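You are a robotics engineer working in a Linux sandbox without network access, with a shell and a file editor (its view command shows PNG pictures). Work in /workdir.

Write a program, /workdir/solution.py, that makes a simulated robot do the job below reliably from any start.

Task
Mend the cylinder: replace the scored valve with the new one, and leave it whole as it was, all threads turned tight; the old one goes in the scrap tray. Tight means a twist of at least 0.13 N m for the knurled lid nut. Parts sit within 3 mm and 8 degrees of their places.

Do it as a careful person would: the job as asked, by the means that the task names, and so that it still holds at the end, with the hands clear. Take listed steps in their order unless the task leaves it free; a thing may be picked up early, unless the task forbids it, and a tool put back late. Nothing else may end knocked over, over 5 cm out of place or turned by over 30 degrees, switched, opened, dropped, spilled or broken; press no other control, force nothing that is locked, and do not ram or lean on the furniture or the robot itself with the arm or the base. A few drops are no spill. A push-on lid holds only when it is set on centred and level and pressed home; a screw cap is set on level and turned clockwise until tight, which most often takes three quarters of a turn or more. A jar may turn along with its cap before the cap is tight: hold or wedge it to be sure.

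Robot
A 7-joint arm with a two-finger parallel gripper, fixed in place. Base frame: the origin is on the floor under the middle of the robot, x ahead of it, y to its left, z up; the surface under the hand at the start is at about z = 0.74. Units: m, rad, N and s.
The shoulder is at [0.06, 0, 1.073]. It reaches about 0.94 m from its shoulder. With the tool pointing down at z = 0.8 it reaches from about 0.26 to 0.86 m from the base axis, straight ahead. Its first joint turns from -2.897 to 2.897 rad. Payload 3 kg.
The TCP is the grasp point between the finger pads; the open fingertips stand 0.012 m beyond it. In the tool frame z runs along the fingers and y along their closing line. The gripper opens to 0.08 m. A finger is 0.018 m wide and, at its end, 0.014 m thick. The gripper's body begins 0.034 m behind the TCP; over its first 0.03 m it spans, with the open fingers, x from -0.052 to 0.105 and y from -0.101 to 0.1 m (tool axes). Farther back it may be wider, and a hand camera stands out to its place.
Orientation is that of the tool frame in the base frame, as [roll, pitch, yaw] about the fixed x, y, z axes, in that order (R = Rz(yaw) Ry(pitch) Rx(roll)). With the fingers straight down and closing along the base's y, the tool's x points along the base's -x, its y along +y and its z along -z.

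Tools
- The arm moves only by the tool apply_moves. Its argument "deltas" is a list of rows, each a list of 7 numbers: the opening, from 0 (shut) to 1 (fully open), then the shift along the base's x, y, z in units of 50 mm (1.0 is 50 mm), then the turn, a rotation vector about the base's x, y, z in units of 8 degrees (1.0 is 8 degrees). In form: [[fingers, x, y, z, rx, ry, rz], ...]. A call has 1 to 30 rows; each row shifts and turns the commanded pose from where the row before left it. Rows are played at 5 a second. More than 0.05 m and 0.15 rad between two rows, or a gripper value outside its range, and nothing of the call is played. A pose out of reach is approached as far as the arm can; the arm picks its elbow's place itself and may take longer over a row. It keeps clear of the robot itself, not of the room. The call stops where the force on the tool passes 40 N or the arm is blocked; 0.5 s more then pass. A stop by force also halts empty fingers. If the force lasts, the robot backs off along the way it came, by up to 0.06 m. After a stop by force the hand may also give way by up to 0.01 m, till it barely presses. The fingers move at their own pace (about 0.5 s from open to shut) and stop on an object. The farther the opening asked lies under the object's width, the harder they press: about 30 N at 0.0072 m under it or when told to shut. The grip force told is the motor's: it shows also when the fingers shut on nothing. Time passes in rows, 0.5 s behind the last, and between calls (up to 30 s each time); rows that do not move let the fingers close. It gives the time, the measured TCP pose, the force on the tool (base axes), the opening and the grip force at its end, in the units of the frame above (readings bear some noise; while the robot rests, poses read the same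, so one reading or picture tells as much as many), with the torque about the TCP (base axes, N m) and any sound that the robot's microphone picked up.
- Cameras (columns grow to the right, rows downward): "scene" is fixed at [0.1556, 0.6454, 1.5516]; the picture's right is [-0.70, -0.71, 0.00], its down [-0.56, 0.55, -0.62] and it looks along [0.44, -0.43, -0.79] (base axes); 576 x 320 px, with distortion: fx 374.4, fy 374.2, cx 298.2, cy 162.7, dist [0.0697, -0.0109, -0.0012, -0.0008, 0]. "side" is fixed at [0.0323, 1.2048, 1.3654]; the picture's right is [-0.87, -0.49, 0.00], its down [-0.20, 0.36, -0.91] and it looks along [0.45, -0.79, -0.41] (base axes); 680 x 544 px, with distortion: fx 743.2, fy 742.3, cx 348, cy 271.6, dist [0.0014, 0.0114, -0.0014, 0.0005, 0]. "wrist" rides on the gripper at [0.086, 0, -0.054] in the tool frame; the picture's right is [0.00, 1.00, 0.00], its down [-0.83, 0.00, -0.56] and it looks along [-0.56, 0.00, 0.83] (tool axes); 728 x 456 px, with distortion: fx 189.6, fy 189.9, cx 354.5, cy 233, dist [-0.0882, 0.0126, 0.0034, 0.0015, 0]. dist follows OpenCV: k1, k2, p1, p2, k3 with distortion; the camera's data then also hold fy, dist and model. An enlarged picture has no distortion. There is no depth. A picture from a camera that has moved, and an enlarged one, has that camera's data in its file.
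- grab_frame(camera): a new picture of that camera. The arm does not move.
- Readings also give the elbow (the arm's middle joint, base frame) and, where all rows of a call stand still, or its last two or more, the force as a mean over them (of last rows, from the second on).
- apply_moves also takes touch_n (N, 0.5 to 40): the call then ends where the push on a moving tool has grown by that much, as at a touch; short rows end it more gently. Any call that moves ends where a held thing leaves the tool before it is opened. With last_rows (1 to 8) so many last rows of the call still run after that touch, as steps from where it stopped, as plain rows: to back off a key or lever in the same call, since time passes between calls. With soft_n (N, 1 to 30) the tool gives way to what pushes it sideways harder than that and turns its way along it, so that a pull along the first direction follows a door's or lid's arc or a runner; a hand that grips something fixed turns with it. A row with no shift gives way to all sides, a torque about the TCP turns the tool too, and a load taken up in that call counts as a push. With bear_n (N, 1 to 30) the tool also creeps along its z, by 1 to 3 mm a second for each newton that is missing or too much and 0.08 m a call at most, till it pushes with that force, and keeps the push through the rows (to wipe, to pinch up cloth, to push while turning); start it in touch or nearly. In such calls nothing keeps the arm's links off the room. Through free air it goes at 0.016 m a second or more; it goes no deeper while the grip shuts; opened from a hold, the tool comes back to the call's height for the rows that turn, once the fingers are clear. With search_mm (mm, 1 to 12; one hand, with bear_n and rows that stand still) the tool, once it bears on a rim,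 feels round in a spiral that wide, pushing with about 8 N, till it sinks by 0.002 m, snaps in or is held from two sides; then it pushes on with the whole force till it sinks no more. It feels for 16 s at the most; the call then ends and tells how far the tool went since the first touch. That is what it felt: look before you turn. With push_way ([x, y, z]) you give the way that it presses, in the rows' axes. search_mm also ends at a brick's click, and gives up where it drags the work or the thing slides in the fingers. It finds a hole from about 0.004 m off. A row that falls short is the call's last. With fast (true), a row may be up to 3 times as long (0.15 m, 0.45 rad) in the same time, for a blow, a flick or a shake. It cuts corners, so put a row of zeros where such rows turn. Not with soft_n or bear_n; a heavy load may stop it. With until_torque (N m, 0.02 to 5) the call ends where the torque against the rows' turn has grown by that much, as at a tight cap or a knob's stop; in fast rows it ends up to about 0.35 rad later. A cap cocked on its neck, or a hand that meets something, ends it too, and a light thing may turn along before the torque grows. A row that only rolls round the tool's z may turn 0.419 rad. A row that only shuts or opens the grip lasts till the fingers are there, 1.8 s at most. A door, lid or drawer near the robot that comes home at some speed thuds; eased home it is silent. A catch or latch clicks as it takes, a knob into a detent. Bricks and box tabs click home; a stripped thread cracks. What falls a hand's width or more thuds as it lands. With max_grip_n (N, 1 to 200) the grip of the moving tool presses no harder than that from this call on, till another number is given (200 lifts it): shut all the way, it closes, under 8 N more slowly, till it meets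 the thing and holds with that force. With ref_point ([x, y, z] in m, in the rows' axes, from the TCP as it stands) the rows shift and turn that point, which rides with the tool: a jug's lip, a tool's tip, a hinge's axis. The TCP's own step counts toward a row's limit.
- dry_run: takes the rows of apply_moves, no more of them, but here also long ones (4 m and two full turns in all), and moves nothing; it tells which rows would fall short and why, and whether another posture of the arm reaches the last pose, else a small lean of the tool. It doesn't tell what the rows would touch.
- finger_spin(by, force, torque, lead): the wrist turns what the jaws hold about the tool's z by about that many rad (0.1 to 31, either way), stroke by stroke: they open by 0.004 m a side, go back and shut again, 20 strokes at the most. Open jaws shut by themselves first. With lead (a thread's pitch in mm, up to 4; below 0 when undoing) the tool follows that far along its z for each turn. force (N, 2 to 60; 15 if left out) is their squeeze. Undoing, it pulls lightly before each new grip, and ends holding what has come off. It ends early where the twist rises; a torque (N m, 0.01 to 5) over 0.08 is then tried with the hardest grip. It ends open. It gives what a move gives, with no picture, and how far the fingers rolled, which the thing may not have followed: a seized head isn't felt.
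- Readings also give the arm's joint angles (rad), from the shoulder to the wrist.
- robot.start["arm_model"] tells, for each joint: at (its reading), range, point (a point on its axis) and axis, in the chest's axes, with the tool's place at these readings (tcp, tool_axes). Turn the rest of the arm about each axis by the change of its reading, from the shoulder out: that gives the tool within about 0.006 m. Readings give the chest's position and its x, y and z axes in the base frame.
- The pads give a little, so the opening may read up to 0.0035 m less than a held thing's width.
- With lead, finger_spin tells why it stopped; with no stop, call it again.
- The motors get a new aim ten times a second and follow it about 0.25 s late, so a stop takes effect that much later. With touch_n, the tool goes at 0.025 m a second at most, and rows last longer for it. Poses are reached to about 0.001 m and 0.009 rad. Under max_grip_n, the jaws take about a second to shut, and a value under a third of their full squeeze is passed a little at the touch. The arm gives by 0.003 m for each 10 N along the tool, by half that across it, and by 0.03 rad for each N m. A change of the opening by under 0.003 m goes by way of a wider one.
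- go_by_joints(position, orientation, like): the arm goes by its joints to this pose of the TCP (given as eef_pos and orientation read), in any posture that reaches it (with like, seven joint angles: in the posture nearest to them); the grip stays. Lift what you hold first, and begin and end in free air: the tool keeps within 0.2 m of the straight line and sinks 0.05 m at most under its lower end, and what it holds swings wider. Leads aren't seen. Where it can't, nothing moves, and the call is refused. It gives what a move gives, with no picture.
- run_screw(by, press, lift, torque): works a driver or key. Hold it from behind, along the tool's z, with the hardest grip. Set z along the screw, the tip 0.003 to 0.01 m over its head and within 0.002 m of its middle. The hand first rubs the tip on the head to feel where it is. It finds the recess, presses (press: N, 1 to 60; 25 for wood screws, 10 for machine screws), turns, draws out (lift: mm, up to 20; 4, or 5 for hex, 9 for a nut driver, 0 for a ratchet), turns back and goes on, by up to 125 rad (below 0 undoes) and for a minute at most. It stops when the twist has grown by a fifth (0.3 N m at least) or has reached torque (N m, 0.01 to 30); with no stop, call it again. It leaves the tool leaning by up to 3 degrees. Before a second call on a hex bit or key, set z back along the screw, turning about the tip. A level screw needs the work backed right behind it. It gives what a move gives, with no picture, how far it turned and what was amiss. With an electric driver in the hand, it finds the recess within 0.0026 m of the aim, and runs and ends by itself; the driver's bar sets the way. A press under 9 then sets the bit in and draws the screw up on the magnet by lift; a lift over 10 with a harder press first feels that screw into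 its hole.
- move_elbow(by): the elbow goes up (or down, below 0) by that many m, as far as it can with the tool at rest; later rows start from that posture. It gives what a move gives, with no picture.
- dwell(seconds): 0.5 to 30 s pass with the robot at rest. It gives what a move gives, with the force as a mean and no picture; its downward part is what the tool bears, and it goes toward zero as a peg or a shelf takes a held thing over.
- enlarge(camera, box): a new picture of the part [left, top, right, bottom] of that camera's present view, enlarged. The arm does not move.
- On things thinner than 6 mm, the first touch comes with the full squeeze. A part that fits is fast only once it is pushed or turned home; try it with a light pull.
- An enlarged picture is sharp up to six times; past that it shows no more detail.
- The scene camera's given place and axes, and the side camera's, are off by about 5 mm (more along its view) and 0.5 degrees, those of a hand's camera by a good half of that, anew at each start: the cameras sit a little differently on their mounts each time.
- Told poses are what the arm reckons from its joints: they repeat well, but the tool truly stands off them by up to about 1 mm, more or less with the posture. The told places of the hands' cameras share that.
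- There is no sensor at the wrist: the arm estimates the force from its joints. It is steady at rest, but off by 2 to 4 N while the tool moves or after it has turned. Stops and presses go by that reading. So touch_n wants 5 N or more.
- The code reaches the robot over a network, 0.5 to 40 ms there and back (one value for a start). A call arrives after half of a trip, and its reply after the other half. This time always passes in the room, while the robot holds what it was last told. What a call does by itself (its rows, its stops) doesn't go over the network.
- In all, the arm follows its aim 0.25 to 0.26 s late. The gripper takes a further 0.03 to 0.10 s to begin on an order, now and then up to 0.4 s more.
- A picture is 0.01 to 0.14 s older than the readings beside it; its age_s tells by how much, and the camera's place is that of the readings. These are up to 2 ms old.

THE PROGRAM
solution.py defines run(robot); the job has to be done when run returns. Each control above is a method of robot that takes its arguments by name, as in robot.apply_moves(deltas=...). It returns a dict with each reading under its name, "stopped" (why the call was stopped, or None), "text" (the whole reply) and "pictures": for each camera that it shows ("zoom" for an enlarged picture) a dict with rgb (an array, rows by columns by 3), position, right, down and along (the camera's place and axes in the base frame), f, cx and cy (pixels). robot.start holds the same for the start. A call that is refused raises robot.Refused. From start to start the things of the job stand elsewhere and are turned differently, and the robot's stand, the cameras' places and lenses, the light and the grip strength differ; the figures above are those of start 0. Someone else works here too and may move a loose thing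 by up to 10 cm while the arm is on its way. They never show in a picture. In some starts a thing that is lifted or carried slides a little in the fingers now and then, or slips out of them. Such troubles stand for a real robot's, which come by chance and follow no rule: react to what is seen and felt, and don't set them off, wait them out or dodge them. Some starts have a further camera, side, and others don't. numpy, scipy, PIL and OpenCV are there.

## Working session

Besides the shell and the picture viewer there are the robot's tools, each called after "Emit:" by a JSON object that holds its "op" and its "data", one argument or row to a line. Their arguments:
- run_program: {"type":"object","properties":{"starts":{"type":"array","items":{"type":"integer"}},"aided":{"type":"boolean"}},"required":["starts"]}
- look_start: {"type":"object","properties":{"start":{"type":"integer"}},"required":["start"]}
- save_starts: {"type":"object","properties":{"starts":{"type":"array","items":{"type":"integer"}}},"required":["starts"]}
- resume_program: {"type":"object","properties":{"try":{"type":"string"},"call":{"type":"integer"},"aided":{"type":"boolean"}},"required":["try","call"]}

Start 0 reads:
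t: 0.0
eef_pos: [0.4816, -0.1336, 1.0313]
orientation: [3.142, 0.0, 3.141]
wrist_force: [0.0, 0.0, 0.0]
ft_torque: [0.0, 0.0, 0.0]
grip_width: 0.0799
grasp_force: 0.0
joint angles: [0.054, -0.284, -0.353, 2.471, -0.12, 0.942, -0.213]
elbow: [0.047, -0.029, 1.3979]
chest position: [0.0002, 0.0, 1.0731]
chest axes: [[1.0, 0.0, 0.0], [0.0, 1.0, 0.0], [0.0, 0.0, 1.0]]
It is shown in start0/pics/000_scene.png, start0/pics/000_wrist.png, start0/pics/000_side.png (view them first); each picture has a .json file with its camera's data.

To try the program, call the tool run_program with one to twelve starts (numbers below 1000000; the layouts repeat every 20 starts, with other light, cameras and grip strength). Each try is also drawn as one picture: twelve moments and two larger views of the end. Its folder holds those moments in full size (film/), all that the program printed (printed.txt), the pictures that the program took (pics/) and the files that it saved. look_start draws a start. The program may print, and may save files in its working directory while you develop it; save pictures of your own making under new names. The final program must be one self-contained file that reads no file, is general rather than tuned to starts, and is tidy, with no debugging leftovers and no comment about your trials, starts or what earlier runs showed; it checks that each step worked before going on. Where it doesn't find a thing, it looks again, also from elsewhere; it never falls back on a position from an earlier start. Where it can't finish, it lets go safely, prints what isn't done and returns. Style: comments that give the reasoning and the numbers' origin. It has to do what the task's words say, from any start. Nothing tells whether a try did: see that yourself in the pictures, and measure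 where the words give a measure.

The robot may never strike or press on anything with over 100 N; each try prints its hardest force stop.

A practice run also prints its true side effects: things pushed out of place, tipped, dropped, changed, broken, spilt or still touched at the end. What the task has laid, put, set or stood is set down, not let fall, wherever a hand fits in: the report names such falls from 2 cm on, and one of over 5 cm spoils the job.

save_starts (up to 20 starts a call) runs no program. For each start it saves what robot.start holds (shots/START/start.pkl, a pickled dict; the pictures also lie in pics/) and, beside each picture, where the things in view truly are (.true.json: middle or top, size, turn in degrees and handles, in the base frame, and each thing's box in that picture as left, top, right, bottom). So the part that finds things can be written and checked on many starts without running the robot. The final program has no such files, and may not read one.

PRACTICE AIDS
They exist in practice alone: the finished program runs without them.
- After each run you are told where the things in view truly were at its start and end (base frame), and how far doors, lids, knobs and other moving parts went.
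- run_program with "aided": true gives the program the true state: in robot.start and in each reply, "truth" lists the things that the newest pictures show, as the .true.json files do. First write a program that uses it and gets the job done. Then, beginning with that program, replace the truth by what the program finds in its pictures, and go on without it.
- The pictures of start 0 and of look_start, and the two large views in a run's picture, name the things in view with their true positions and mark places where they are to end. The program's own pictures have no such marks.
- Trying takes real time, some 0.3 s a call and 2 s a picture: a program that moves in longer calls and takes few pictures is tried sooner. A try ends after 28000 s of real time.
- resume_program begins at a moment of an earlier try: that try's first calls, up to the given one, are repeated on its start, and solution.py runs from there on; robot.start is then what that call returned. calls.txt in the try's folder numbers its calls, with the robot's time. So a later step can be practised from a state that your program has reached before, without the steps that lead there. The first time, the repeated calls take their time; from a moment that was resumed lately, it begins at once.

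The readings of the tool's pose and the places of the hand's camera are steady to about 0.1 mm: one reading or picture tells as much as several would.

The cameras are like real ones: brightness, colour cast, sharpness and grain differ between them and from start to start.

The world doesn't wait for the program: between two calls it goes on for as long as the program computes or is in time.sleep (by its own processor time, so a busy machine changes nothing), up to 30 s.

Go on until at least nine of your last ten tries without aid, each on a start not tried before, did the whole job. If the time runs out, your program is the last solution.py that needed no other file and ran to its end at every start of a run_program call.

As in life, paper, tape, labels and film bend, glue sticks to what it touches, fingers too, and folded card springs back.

```bash
cd /workdir; ls -laR . | head -50; cat start0/pics/*.json; nproc; free -g
```

```text
.:
total 16
drwxr-xr-x  4 agent agent 4096 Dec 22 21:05 .
drwxr-xr-x 22 root  root  4096 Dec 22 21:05 ..
drwxr-xr-x  2 agent agent 4096 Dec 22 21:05 pics
drwxr-xr-x  3 agent agent 4096 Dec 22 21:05 start0

./pics:
total 8
drwxr-xr-x 2 agent agent 4096 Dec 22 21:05 .
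drwxr-xr-x 4 agent agent 4096 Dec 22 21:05 ..

./start0:
total 12
drwxr-xr-x 3 agent agent 4096 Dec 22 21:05 .
drwxr-xr-x 4 agent agent 4096 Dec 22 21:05 ..
drwxr-xr-x 2 agent agent 4096 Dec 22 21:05 pics

./start0/pics:
total 1164
drwxr-xr-x 2 agent agent   4096 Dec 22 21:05 .
drwxr-xr-x 3 agent agent   4096 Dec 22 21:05 ..
-rw-r--r-- 1 agent agent    279 Jan  1  1970 000_scene.json
-rw-r--r-- 1 agent agent 255234 Jan  1  1970 000_scene.png
-rw-r--r-- 1 agent agent    275 Jan  1  1970 000_side.json
-rw-r--r-- 1 agent agent 485620 Jan  1  1970 000_side.png
-rw-r--r-- 1 agent agent    270 Jan  1  1970 000_wrist.json
-rw-r--r-- 1 agent agent 423058 Jan  1  1970 000_wrist.png
{"position": [0.1556, 0.6454, 1.5516], "right": [-0.7015, -0.7127, 0.0], "down": [-0.5614, 0.5526, -0.6161], "along": [0.4391, -0.4322, -0.7877], "f": 374.4, "cx": 298.2, "cy": 162.7, "fy": 374.2, "dist": [0.0697, -0.0109, -0.0012, -0.0008, 0], "model": "radial", "age_s": 0.044}{"position": [0.0323, 1.2048, 1.3654], "right": [-0.8701, -0.4929, 0.0], "down": [-0.2013, 0.3554, -0.9128], "along": [0.45, -0.7942, -0.4084], "f": 743.2, "cx": 348.0, "cy": 271.6, "fy": 742.3, "dist": [0.0014, 0.0114, -0.0014, 0.0005, 0], "model": "radial", "age_s": 0.032}{"position": [0.3948, -0.1339, 1.0855], "right": [0.0004, 1.0, -0.0007], "down": [0.828, 0.0, 0.5606], "along": [0.5606, -0.0008, -0.828], "f": 189.6, "cx": 354.5, "cy": 233.0, "fy": 189.9, "dist": [-0.0882, 0.0126, 0.0034, 0.0015, 0], "model": "radial", "age_s": 0.036}2
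               total        used        free      shared  buff/cache   available
Mem:               3           0           3           0           0           3
Swap:              0           0           0
```

View /workdir/start0/pics/000_scene.png

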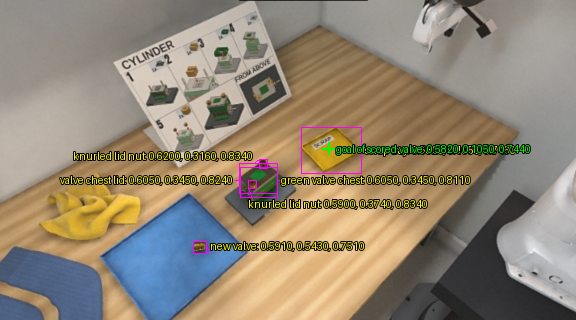

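View /workdir/start0/pics/000_wrist.png

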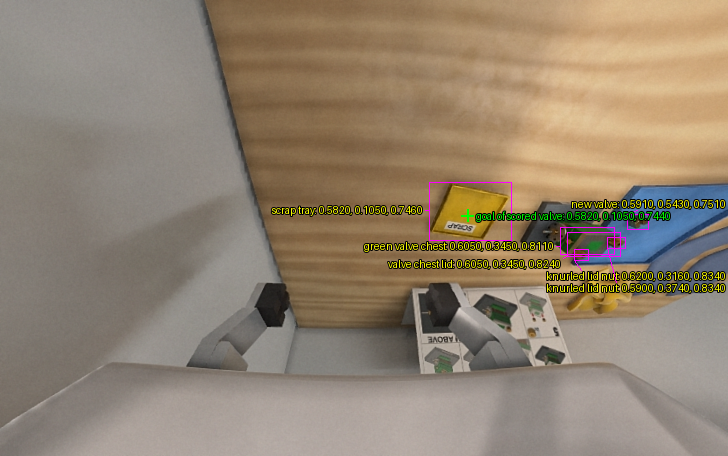

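View /workdir/start0/pics/000_side.png

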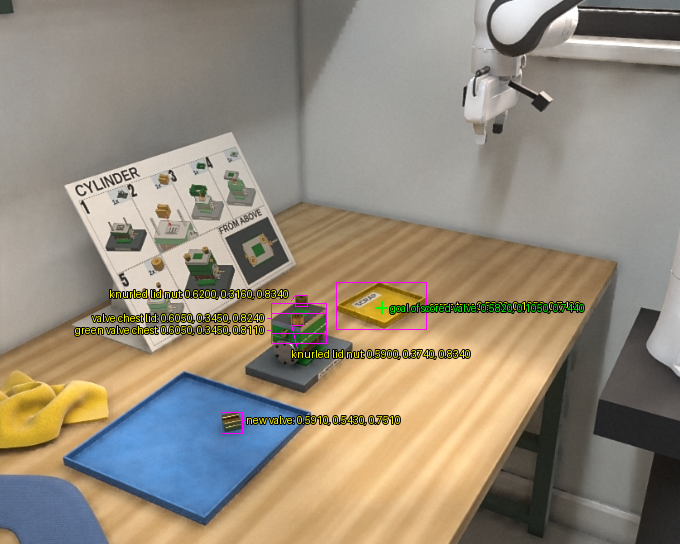

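Emit:
{"op": "save_starts", "data": {
  "starts": [0,1,2,3,4,5,6,7,8,9,10,11,12,13,14,15,16,17,18,19]
}}

```text
shots/0: start.pkl, pics/000_scene.true.json, pics/000_wrist.true.json, pics/000_side.true.json
shots/1: start.pkl, pics/000_scene.true.json, pics/000_wrist.true.json, pics/000_side.true.json
shots/2: start.pkl, pics/000_scene.true.json, pics/000_wrist.true.json, pics/000_side.true.json
shots/3: start.pkl, pics/000_scene.true.json, pics/000_wrist.true.json, pics/000_side.true.json
shots/4: start.pkl, pics/000_scene.true.json, pics/000_wrist.true.json, pics/000_side.true.json
shots/5: start.pkl, pics/000_scene.true.json, pics/000_wrist.true.json, pics/000_side.true.json
shots/6: start.pkl, pics/000_scene.true.json, pics/000_wrist.true.json, pics/000_side.true.json
shots/7: start.pkl, pics/000_scene.true.json, pics/000_wrist.true.json, pics/000_side.true.json
shots/8: start.pkl, pics/000_scene.true.json, pics/000_wrist.true.json, pics/000_side.true.json
shots/9: start.pkl, pics/000_scene.true.json, pics/000_wrist.true.json, pics/000_side.true.json
shots/10: start.pkl, pics/000_scene.true.json, pics/000_wrist.true.json, pics/000_side.true.json
shots/11: start.pkl, pics/000_scene.true.json, pics/000_wrist.true.json, pics/000_side.true.json
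shots/12: start.pkl, pics/000_scene.true.json, pics/000_wrist.true.json, pics/000_side.true.json
shots/13: start.pkl, pics/000_scene.true.json, pics/000_wrist.true.json, pics/000_side.true.json
shots/14: start.pkl, pics/000_scene.true.json, pics/000_wrist.true.json, pics/000_side.true.json
shots/15: start.pkl, pics/000_scene.true.json, pics/000_wrist.true.json, pics/000_side.true.json
shots/16: start.pkl, pics/000_scene.true.json, pics/000_wrist.true.json, pics/000_side.true.json
shots/17: start.pkl, pics/000_scene.true.json, pics/000_wrist.true.json, pics/000_side.true.json
shots/18: start.pkl, pics/000_scene.true.json, pics/000_wrist.true.json, pics/000_side.true.json
shots/19: start.pkl, pics/000_scene.true.json, pics/000_wrist.true.json, pics/000_side.true.json
```

```bash
cd /workdir; ls shots/0 shots/0/pics; cat shots/0/pics/000_scene.true.json; echo; python3 -c "
import pickle
d=pickle.load(open('shots/0/start.pkl','rb'))
for k,v in d.items():
    if k=='pictures':
        for c,p in v.items(): print(c,{a:(b if a!='rgb' else b.shape) for a,b in p.items()})
    else: print(k,v)
"; python3 -V; pip list 2>/dev/null; which gcc g++
```

```text
shots/0:
pics
start.pkl

shots/0/pics:
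000_scene.json
000_scene.png
000_scene.true.json
000_side.json
000_side.png
000_side.true.json
000_wrist.json
000_wrist.png
000_wrist.true.json
{"time_s": 0.0, "things": [{"name": "new valve", "centre": [0.591, 0.543, 0.751], "size": [0.024, 0.022, 0.015], "yaw": -131.0, "tilt": 0, "foot_top_z": [0.744, 0.759], "box": [193, 241, 206, 253]}, {"name": "green valve chest", "centre": [0.605, 0.345, 0.811], "size": [0.09, 0.054, 0.018], "yaw": -90.0, "tilt": 0, "foot_top_z": [0.802, 0.82], "box": [240, 167, 277, 197]}, {"name": "valve chest lid", "centre": [0.605, 0.345, 0.824], "size": [0.076, 0.054, 0.008], "yaw": -90.0, "tilt": 0, "foot_top_z": [0.82, 0.828], "box": [239, 163, 277, 193]}, {"name": "knurled lid nut", "centre": [0.62, 0.316, 0.834], "size": [0.019, 0.019, 0.013], "yaw": -90.0, "tilt": 0, "foot_top_z": [0.828, 0.841], "box": [259, 159, 267, 168]}, {"name": "knurled lid nut", "centre": [0.59, 0.374, 0.834], "size": [0.019, 0.019, 0.013], "yaw": -90.0, "tilt": 0, "foot_top_z": [0.828, 0.841], "box": [248, 180, 256, 188]}, {"name": "scrap tray", "top": [0.582, 0.105, 0.744], "size": [0.122, 0.102], "yaw": -99.0}, {"name": "scrap tray", "centre": [0.582, 0.105, 0.746], "size": [0.13, 0.11, 0.013], "yaw": -99.0, "tilt": 0, "foot_top_z": [0.74, 0.753], "box": [301, 127, 361, 173]}]}
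stopped None
text t: 0.0
eef_pos: [0.4816, -0.1336, 1.0313]
orientation: [3.142, 0.0, 3.141]
wrist_force: [0.0, 0.0, 0.0]
ft_torque: [0.0, 0.0, 0.0]
grip_width: 0.0799
grasp_force: 0.0
joint angles: [0.054, -0.284, -0.353, 2.471, -0.12, 0.942, -0.213]
elbow: [0.047, -0.029, 1.3979]
chest position: [0.0002, 0.0, 1.0731]
chest axes: [[1.0, 0.0, 0.0], [0.0, 1.0, 0.0], [0.0, 0.0, 1.0]]
t 0.0
eef_pos [0.4816, -0.1336, 1.0313]
orientation [3.142, 0.0, 3.141]
wrist_force [0.0, 0.0, 0.0]
ft_torque [0.0, 0.0, 0.0]
grip_width 0.0799
grasp_force 0.0
joint angles [0.054, -0.284, -0.353, 2.471, -0.12, 0.942, -0.213]
elbow [0.047, -0.029, 1.3979]
chest position [0.0002, 0.0, 1.0731]
chest axes [[1.0, 0.0, 0.0], [0.0, 1.0, 0.0], [0.0, 0.0, 1.0]]
scene {'position': array([0.1556, 0.6454, 1.5516]), 'right': array([-0.7015, -0.7127,  0.    ]), 'down': array([-0.5614,  0.5526, -0.6161]), 'along': array([ 0.4391, -0.4322, -0.7877]), 'f': 374.4, 'cx': 298.2, 'cy': 162.7, 'fy': 374.2, 'dist': array([ 0.0697, -0.0109, -0.0012, -0.0008,  0.    ]), 'model': 'radial', 'age_s': 0.044, 'rgb': (320, 576, 3)}
wrist {'position': array([ 0.3948, -0.1339,  1.0855]), 'right': array([ 4.e-04,  1.e+00, -7.e-04]), 'down': array([0.828 , 0.    , 0.5606]), 'along': array([ 5.606e-01, -8.000e-04, -8.280e-01]), 'f': 189.6, 'cx': 354.5, 'cy': 233.0, 'fy': 189.9, 'dist': array([-0.0882,  0.0126,  0.0034,  0.0015,  0.    ]), 'model': 'radial', 'age_s': 0.036, 'rgb': (456, 728, 3)}
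side {'position': array([0.0323, 1.2048, 1.3654]), 'right': array([-0.8701, -0.4929,  0.    ]), 'down': array([-0.2013,  0.3554, -0.9128]), 'along': array([ 0.45  , -0.7942, -0.4084]), 'f': 743.2, 'cx': 348.0, 'cy': 271.6, 'fy': 742.3, 'dist': array([ 0.0014,  0.0114, -0.0014,  0.0005,  0.    ]), 'model': 'radial', 'age_s': 0.032, 'rgb': (544, 680, 3)}
arm_model {'at': [0.05428, -0.28431, -0.35221, 2.47069, -0.1199, 0.94283, -0.2138], 'range': [[-2.86234, 2.86234], [-1.72788, 1.72788], [-2.86234, 2.86234], [0.10472, 3.03687], [-2.86234, 2.86234], [-0.57596, 3.12414], [-3.64774, 2.07694]], 'point': [[0.06, 0.0, 0.0], [0.06, 0.0, 0.0], [-0.0285, -0.0048, 0.3033], [0.0473, -0.0292, 0.325], [0.3957, -0.1151, 0.1654], [0.3957, -0.1151, 0.1654], [0.4816, -0.1337, 0.0584]], 'axis': [[0.0, 0.0, 1.0], [-0.0543, 0.9985, 0.0], [-0.2801, -0.0152, 0.9599], [0.2797, 0.9552, 0.0968], [0.7903, -0.1718, -0.5881], [0.2125, 0.9772, 0.0001], [-0.0007, 0.0002, -1.0]], 'slides': [False, False, False, False, False, False, False], 'tcp': [0.4816, -0.1337, -0.0416], 'tool_axes': [[-1.0, 0.0004, 0.0007], [0.0004, 1.0, 0.0002], [-0.0007, 0.0002, -1.0]]}
Python 3.13.15which: no gcc in (/usr/local/sbin:/usr/local/bin:/usr/sbin:/usr/bin:/sbin:/bin)
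which: no g++ in (/usr/local/sbin:/usr/local/bin:/usr/sbin:/usr/bin:/sbin:/bin)
```

```bash
cd /workdir; mkdir -p tmp; python3 -c "
import pickle,json,numpy as np
from PIL import Image
ims=[]
for s in range(20):
    d=pickle.load(open(f'shots/{s}/start.pkl','rb'))
    print(s,d['eef_pos'],d['orientation'])
    for c,p in d['pictures'].items(): print('   ',c,p['rgb'].shape,p['position'],p['along'],p['f'])
    t=json.load(open(f'shots/{s}/pics/000_scene.true.json'))
    ims.append(Image.fromarray(d['pictures']['scene']['rgb']))
for k in range(2):
    W=Image.new('RGB',(576*3,340*4))
    for i,im in enumerate(ims[k*10:k*10+10]): W.paste(im,((i%3)*576,(i//3)*340))
    W.save(f'tmp/scenes{k}.png')
"
```

```text
0 [0.4816, -0.1336, 1.0313] [3.142, 0.0, 3.141]
    scene (320, 576, 3) [0.1556 0.6454 1.5516] [ 0.4391 -0.4322 -0.7877] 374.4
    wrist (456, 728, 3) [ 0.3948 -0.1339  1.0855] [ 5.606e-01 -8.000e-04 -8.280e-01] 189.6
    side (544, 680, 3) [0.0323 1.2048 1.3654] [ 0.45   -0.7942 -0.4084] 743.2
1 [0.4893, -0.0401, 1.0782] [-3.141, 0.0, -3.142]
    scene (320, 576, 3) [0.2573 0.8966 1.4849] [ 0.3819 -0.6168 -0.6882] 347.0
    wrist (456, 728, 3) [ 0.4037 -0.0401  1.1326] [ 0.5608  0.0011 -0.828 ] 189.6
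    side (544, 680, 3) [0.2574 1.4483 1.217 ] [ 0.274  -0.92   -0.2801] 743.2
2 [0.1906, 0.3309, 1.0532] [-3.141, 0.0, 3.141]
    scene (320, 576, 3) [0.2339 0.8289 1.4998] [ 0.3887 -0.6393 -0.6635] 427.6
    wrist (456, 728, 3) [0.1049 0.3306 1.1076] [ 5.625e-01  3.000e-04 -8.268e-01] 189.6
    side (544, 680, 3) [-0.2176  1.1903  1.1404] [ 0.6119 -0.7753 -0.1566] 743.2
3 [0.1426, 0.4755, 1.1207] [3.141, 0.0, 3.142]
    scene (320, 576, 3) [ 0.2955 -0.2307  1.5875] [ 0.2933  0.6004 -0.744 ] 427.6
    wrist (456, 728, 3) [0.0569 0.4751 1.1748] [ 0.5626 -0.0009 -0.8268] 189.6
    side (544, 680, 3) [0.233  1.1293 1.1788] [ 0.3576 -0.8806 -0.3108] 743.2
4 [0.4137, 0.3006, 1.0692] [-3.141, 0.0, -3.142]
    scene (320, 576, 3) [ 0.4823 -0.3208  1.5274] [ 0.2255  0.6861 -0.6916] 427.6
    wrist (456, 728, 3) [0.328  0.3009 1.1232] [ 5.637e-01 -7.000e-04 -8.259e-01] 189.6
    side (544, 680, 3) [0.2622 0.9325 1.1072] [ 0.4401 -0.8666 -0.2352] 743.2
5 [0.3518, 0.4353, 1.0932] [3.142, 0.0, -3.14]
    scene (320, 576, 3) [0.4677 0.7706 1.5138] [ 0.2017 -0.6839 -0.7011] 427.6
    wrist (456, 728, 3) [0.2662 0.435  1.1472] [ 0.5622  0.0024 -0.827 ] 189.6
    side (544, 680, 3) [-0.0172  1.1659  1.2287] [ 0.5135 -0.8244 -0.2382] 743.2
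6 [0.1919, -0.4313, 1.0226] [-3.142, 0.001, 3.14]
    scene (320, 576, 3) [0.4759 0.1377 1.5563] [-0.0041 -0.5945 -0.8041] 427.6
    wrist (456, 728, 3) [ 0.1054 -0.4315  1.0765] [ 0.5629 -0.0015 -0.8265] 189.6
    side (544, 680, 3) [0.9262 0.6525 1.1595] [-0.3826 -0.9028 -0.1966] 743.2
7 [0.3118, 0.3549, 1.1164] [-3.141, -0.002, 3.14]
    scene (320, 576, 3) [ 0.1817 -0.263   1.499 ] [ 0.4942  0.5476 -0.6752] 418.9
    wrist (456, 728, 3) [0.226  0.3555 1.1706] [ 5.616e-01  2.000e-04 -8.274e-01] 189.6
    side (544, 680, 3) [0.0508 0.897  1.2041] [ 0.6123 -0.7154 -0.3366] 743.2
8 [0.3365, 0.4168, 1.0788] [3.142, 0.0, 3.141]
    scene (320, 576, 3) [0.3871 0.9119 1.3357] [ 0.296  -0.7927 -0.533 ] 427.6
    wrist (456, 728, 3) [0.251  0.4169 1.1329] [ 5.621e-01  2.000e-04 -8.270e-01] 189.6
    side (544, 680, 3) [0.2018 1.7192 1.2349] [ 0.285  -0.9367 -0.2035] 743.2
9 [0.3866, -0.0993, 1.0395] [3.14, 0.001, -3.14]
    scene (320, 576, 3) [0.3909 0.7011 1.6049] [ 0.2392 -0.4844 -0.8415] 355.7
    wrist (456, 728, 3) [ 0.2997 -0.099   1.0933] [ 0.563   0.0037 -0.8265] 189.6
    side (544, 680, 3) [-0.1365  1.0328  1.407 ] [ 0.5772 -0.6937 -0.4308] 743.2
10 [0.3479, 0.4384, 1.0685] [-3.142, 0.0, 3.141]
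    scene (320, 576, 3) [ 0.471  -0.238   1.5298] [ 0.1612  0.6457 -0.7464] 379.6
    wrist (456, 728, 3) [0.2613 0.438  1.123 ] [ 5.616e-01 -1.000e-04 -8.275e-01] 189.6
    side (544, 680, 3) [0.0937 0.8165 1.1759] [ 0.6083 -0.7385 -0.2909] 743.2
11 [0.3148, 0.4062, 1.1075] [3.142, 0.0, -3.14]
    scene (320, 576, 3) [ 0.3654 -0.2756  1.4736] [ 0.3661  0.6779 -0.6376] 427.6
    wrist (456, 728, 3) [0.2287 0.4067 1.1614] [ 0.5618  0.0013 -0.8273] 189.6
    side (544, 680, 3) [0.2531 1.0443 1.2516] [ 0.437  -0.8052 -0.4008] 743.2
12 [0.4156, 0.186, 1.0868] [3.141, 0.0, -3.14]
    scene (320, 576, 3) [0.324  0.8446 1.4812] [ 0.2649 -0.6612 -0.7019] 427.6
    wrist (456, 728, 3) [0.329  0.1858 1.1408] [ 0.5625 -0.0016 -0.8269] 189.6
    side (544, 680, 3) [-0.0016 -0.2621  1.2607] [ 0.6346  0.6594 -0.4031] 621.9
13 [0.4469, 0.1829, 1.1243] [-3.14, -0.003, 3.14]
    scene (320, 576, 3) [ 0.2389 -0.2806  1.4077] [ 0.4139  0.667  -0.6195] 427.6
    wrist (456, 728, 3) [0.3611 0.1826 1.1788] [ 0.5603 -0.0034 -0.8282] 189.6
    side (544, 680, 3) [0.2129 0.9844 1.0744] [ 0.434  -0.8757 -0.2117] 707.4
14 [0.4263, -0.044, 1.0238] [3.142, 0.0, -3.141]
    scene (320, 576, 3) [0.486  0.7965 1.5868] [ 0.1181 -0.5847 -0.8026] 402.0
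    wrist (456, 728, 3) [ 0.3394 -0.0438  1.078 ] [ 0.563  -0.0014 -0.8264] 189.6
    side (544, 680, 3) [0.0281 0.8556 1.1437] [ 0.6403 -0.7104 -0.2922] 724.9
15 [0.4117, -0.1566, 1.1175] [3.141, 0.002, -3.141]
    scene (320, 576, 3) [0.3458 0.6914 1.5629] [ 0.2985 -0.5354 -0.7901] 407.0
    wrist (456, 728, 3) [ 0.3258 -0.1568  1.1717] [ 0.5639 -0.0012 -0.8258] 189.6
    side (544, 680, 3) [0.077  1.2161 1.1956] [ 0.4313 -0.8668 -0.2503] 743.2
16 [0.3812, 0.0761, 1.0956] [-3.142, -0.002, 3.142]
    scene (320, 576, 3) [0.1618 0.8602 1.361 ] [ 0.4681 -0.6723 -0.5735] 419.8
    wrist (456, 728, 3) [0.2954 0.0753 1.1497] [ 5.621e-01 -1.000e-04 -8.271e-01] 189.6
    side (544, 680, 3) [-0.5329  1.2966  1.4362] [ 0.6864 -0.6446 -0.3366] 743.2
17 [0.3524, 0.3495, 1.0334] [3.141, 0.0, -3.142]
    scene (320, 576, 3) [0.2817 0.7146 1.583 ] [ 0.3721 -0.4767 -0.7964] 376.2
    wrist (456, 728, 3) [0.2658 0.3489 1.0877] [ 5.623e-01 -7.000e-04 -8.269e-01] 189.6
    side (544, 680, 3) [-0.0138  1.2194  1.324 ] [ 0.4726 -0.8073 -0.3533] 743.2
18 [0.0223, 0.4342, 1.1238] [-3.142, 0.0, -3.142]
    scene (320, 576, 3) [0.5196 0.1153 1.6066] [-0.2754  0.529  -0.8027] 427.6
    wrist (456, 728, 3) [-0.0644  0.4342  1.178 ] [ 0.5621  0.0022 -0.8271] 189.6
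    side (544, 680, 3) [-0.5473  0.4545  1.1203] [ 0.9634  0.1139 -0.2429] 743.2
19 [0.471, 0.1209, 1.0488] [-3.14, 0.004, -3.14]
    scene (320, 576, 3) [0.6947 0.4419 1.4438] [-0.1336 -0.7573 -0.6392] 427.6
    wrist (456, 728, 3) [0.3843 0.1202 1.1029] [ 5.635e-01  5.000e-04 -8.262e-01] 189.6
    side (544, 680, 3) [1.1002 1.2137 1.394 ] [-0.3283 -0.8954 -0.3009] 743.2
```

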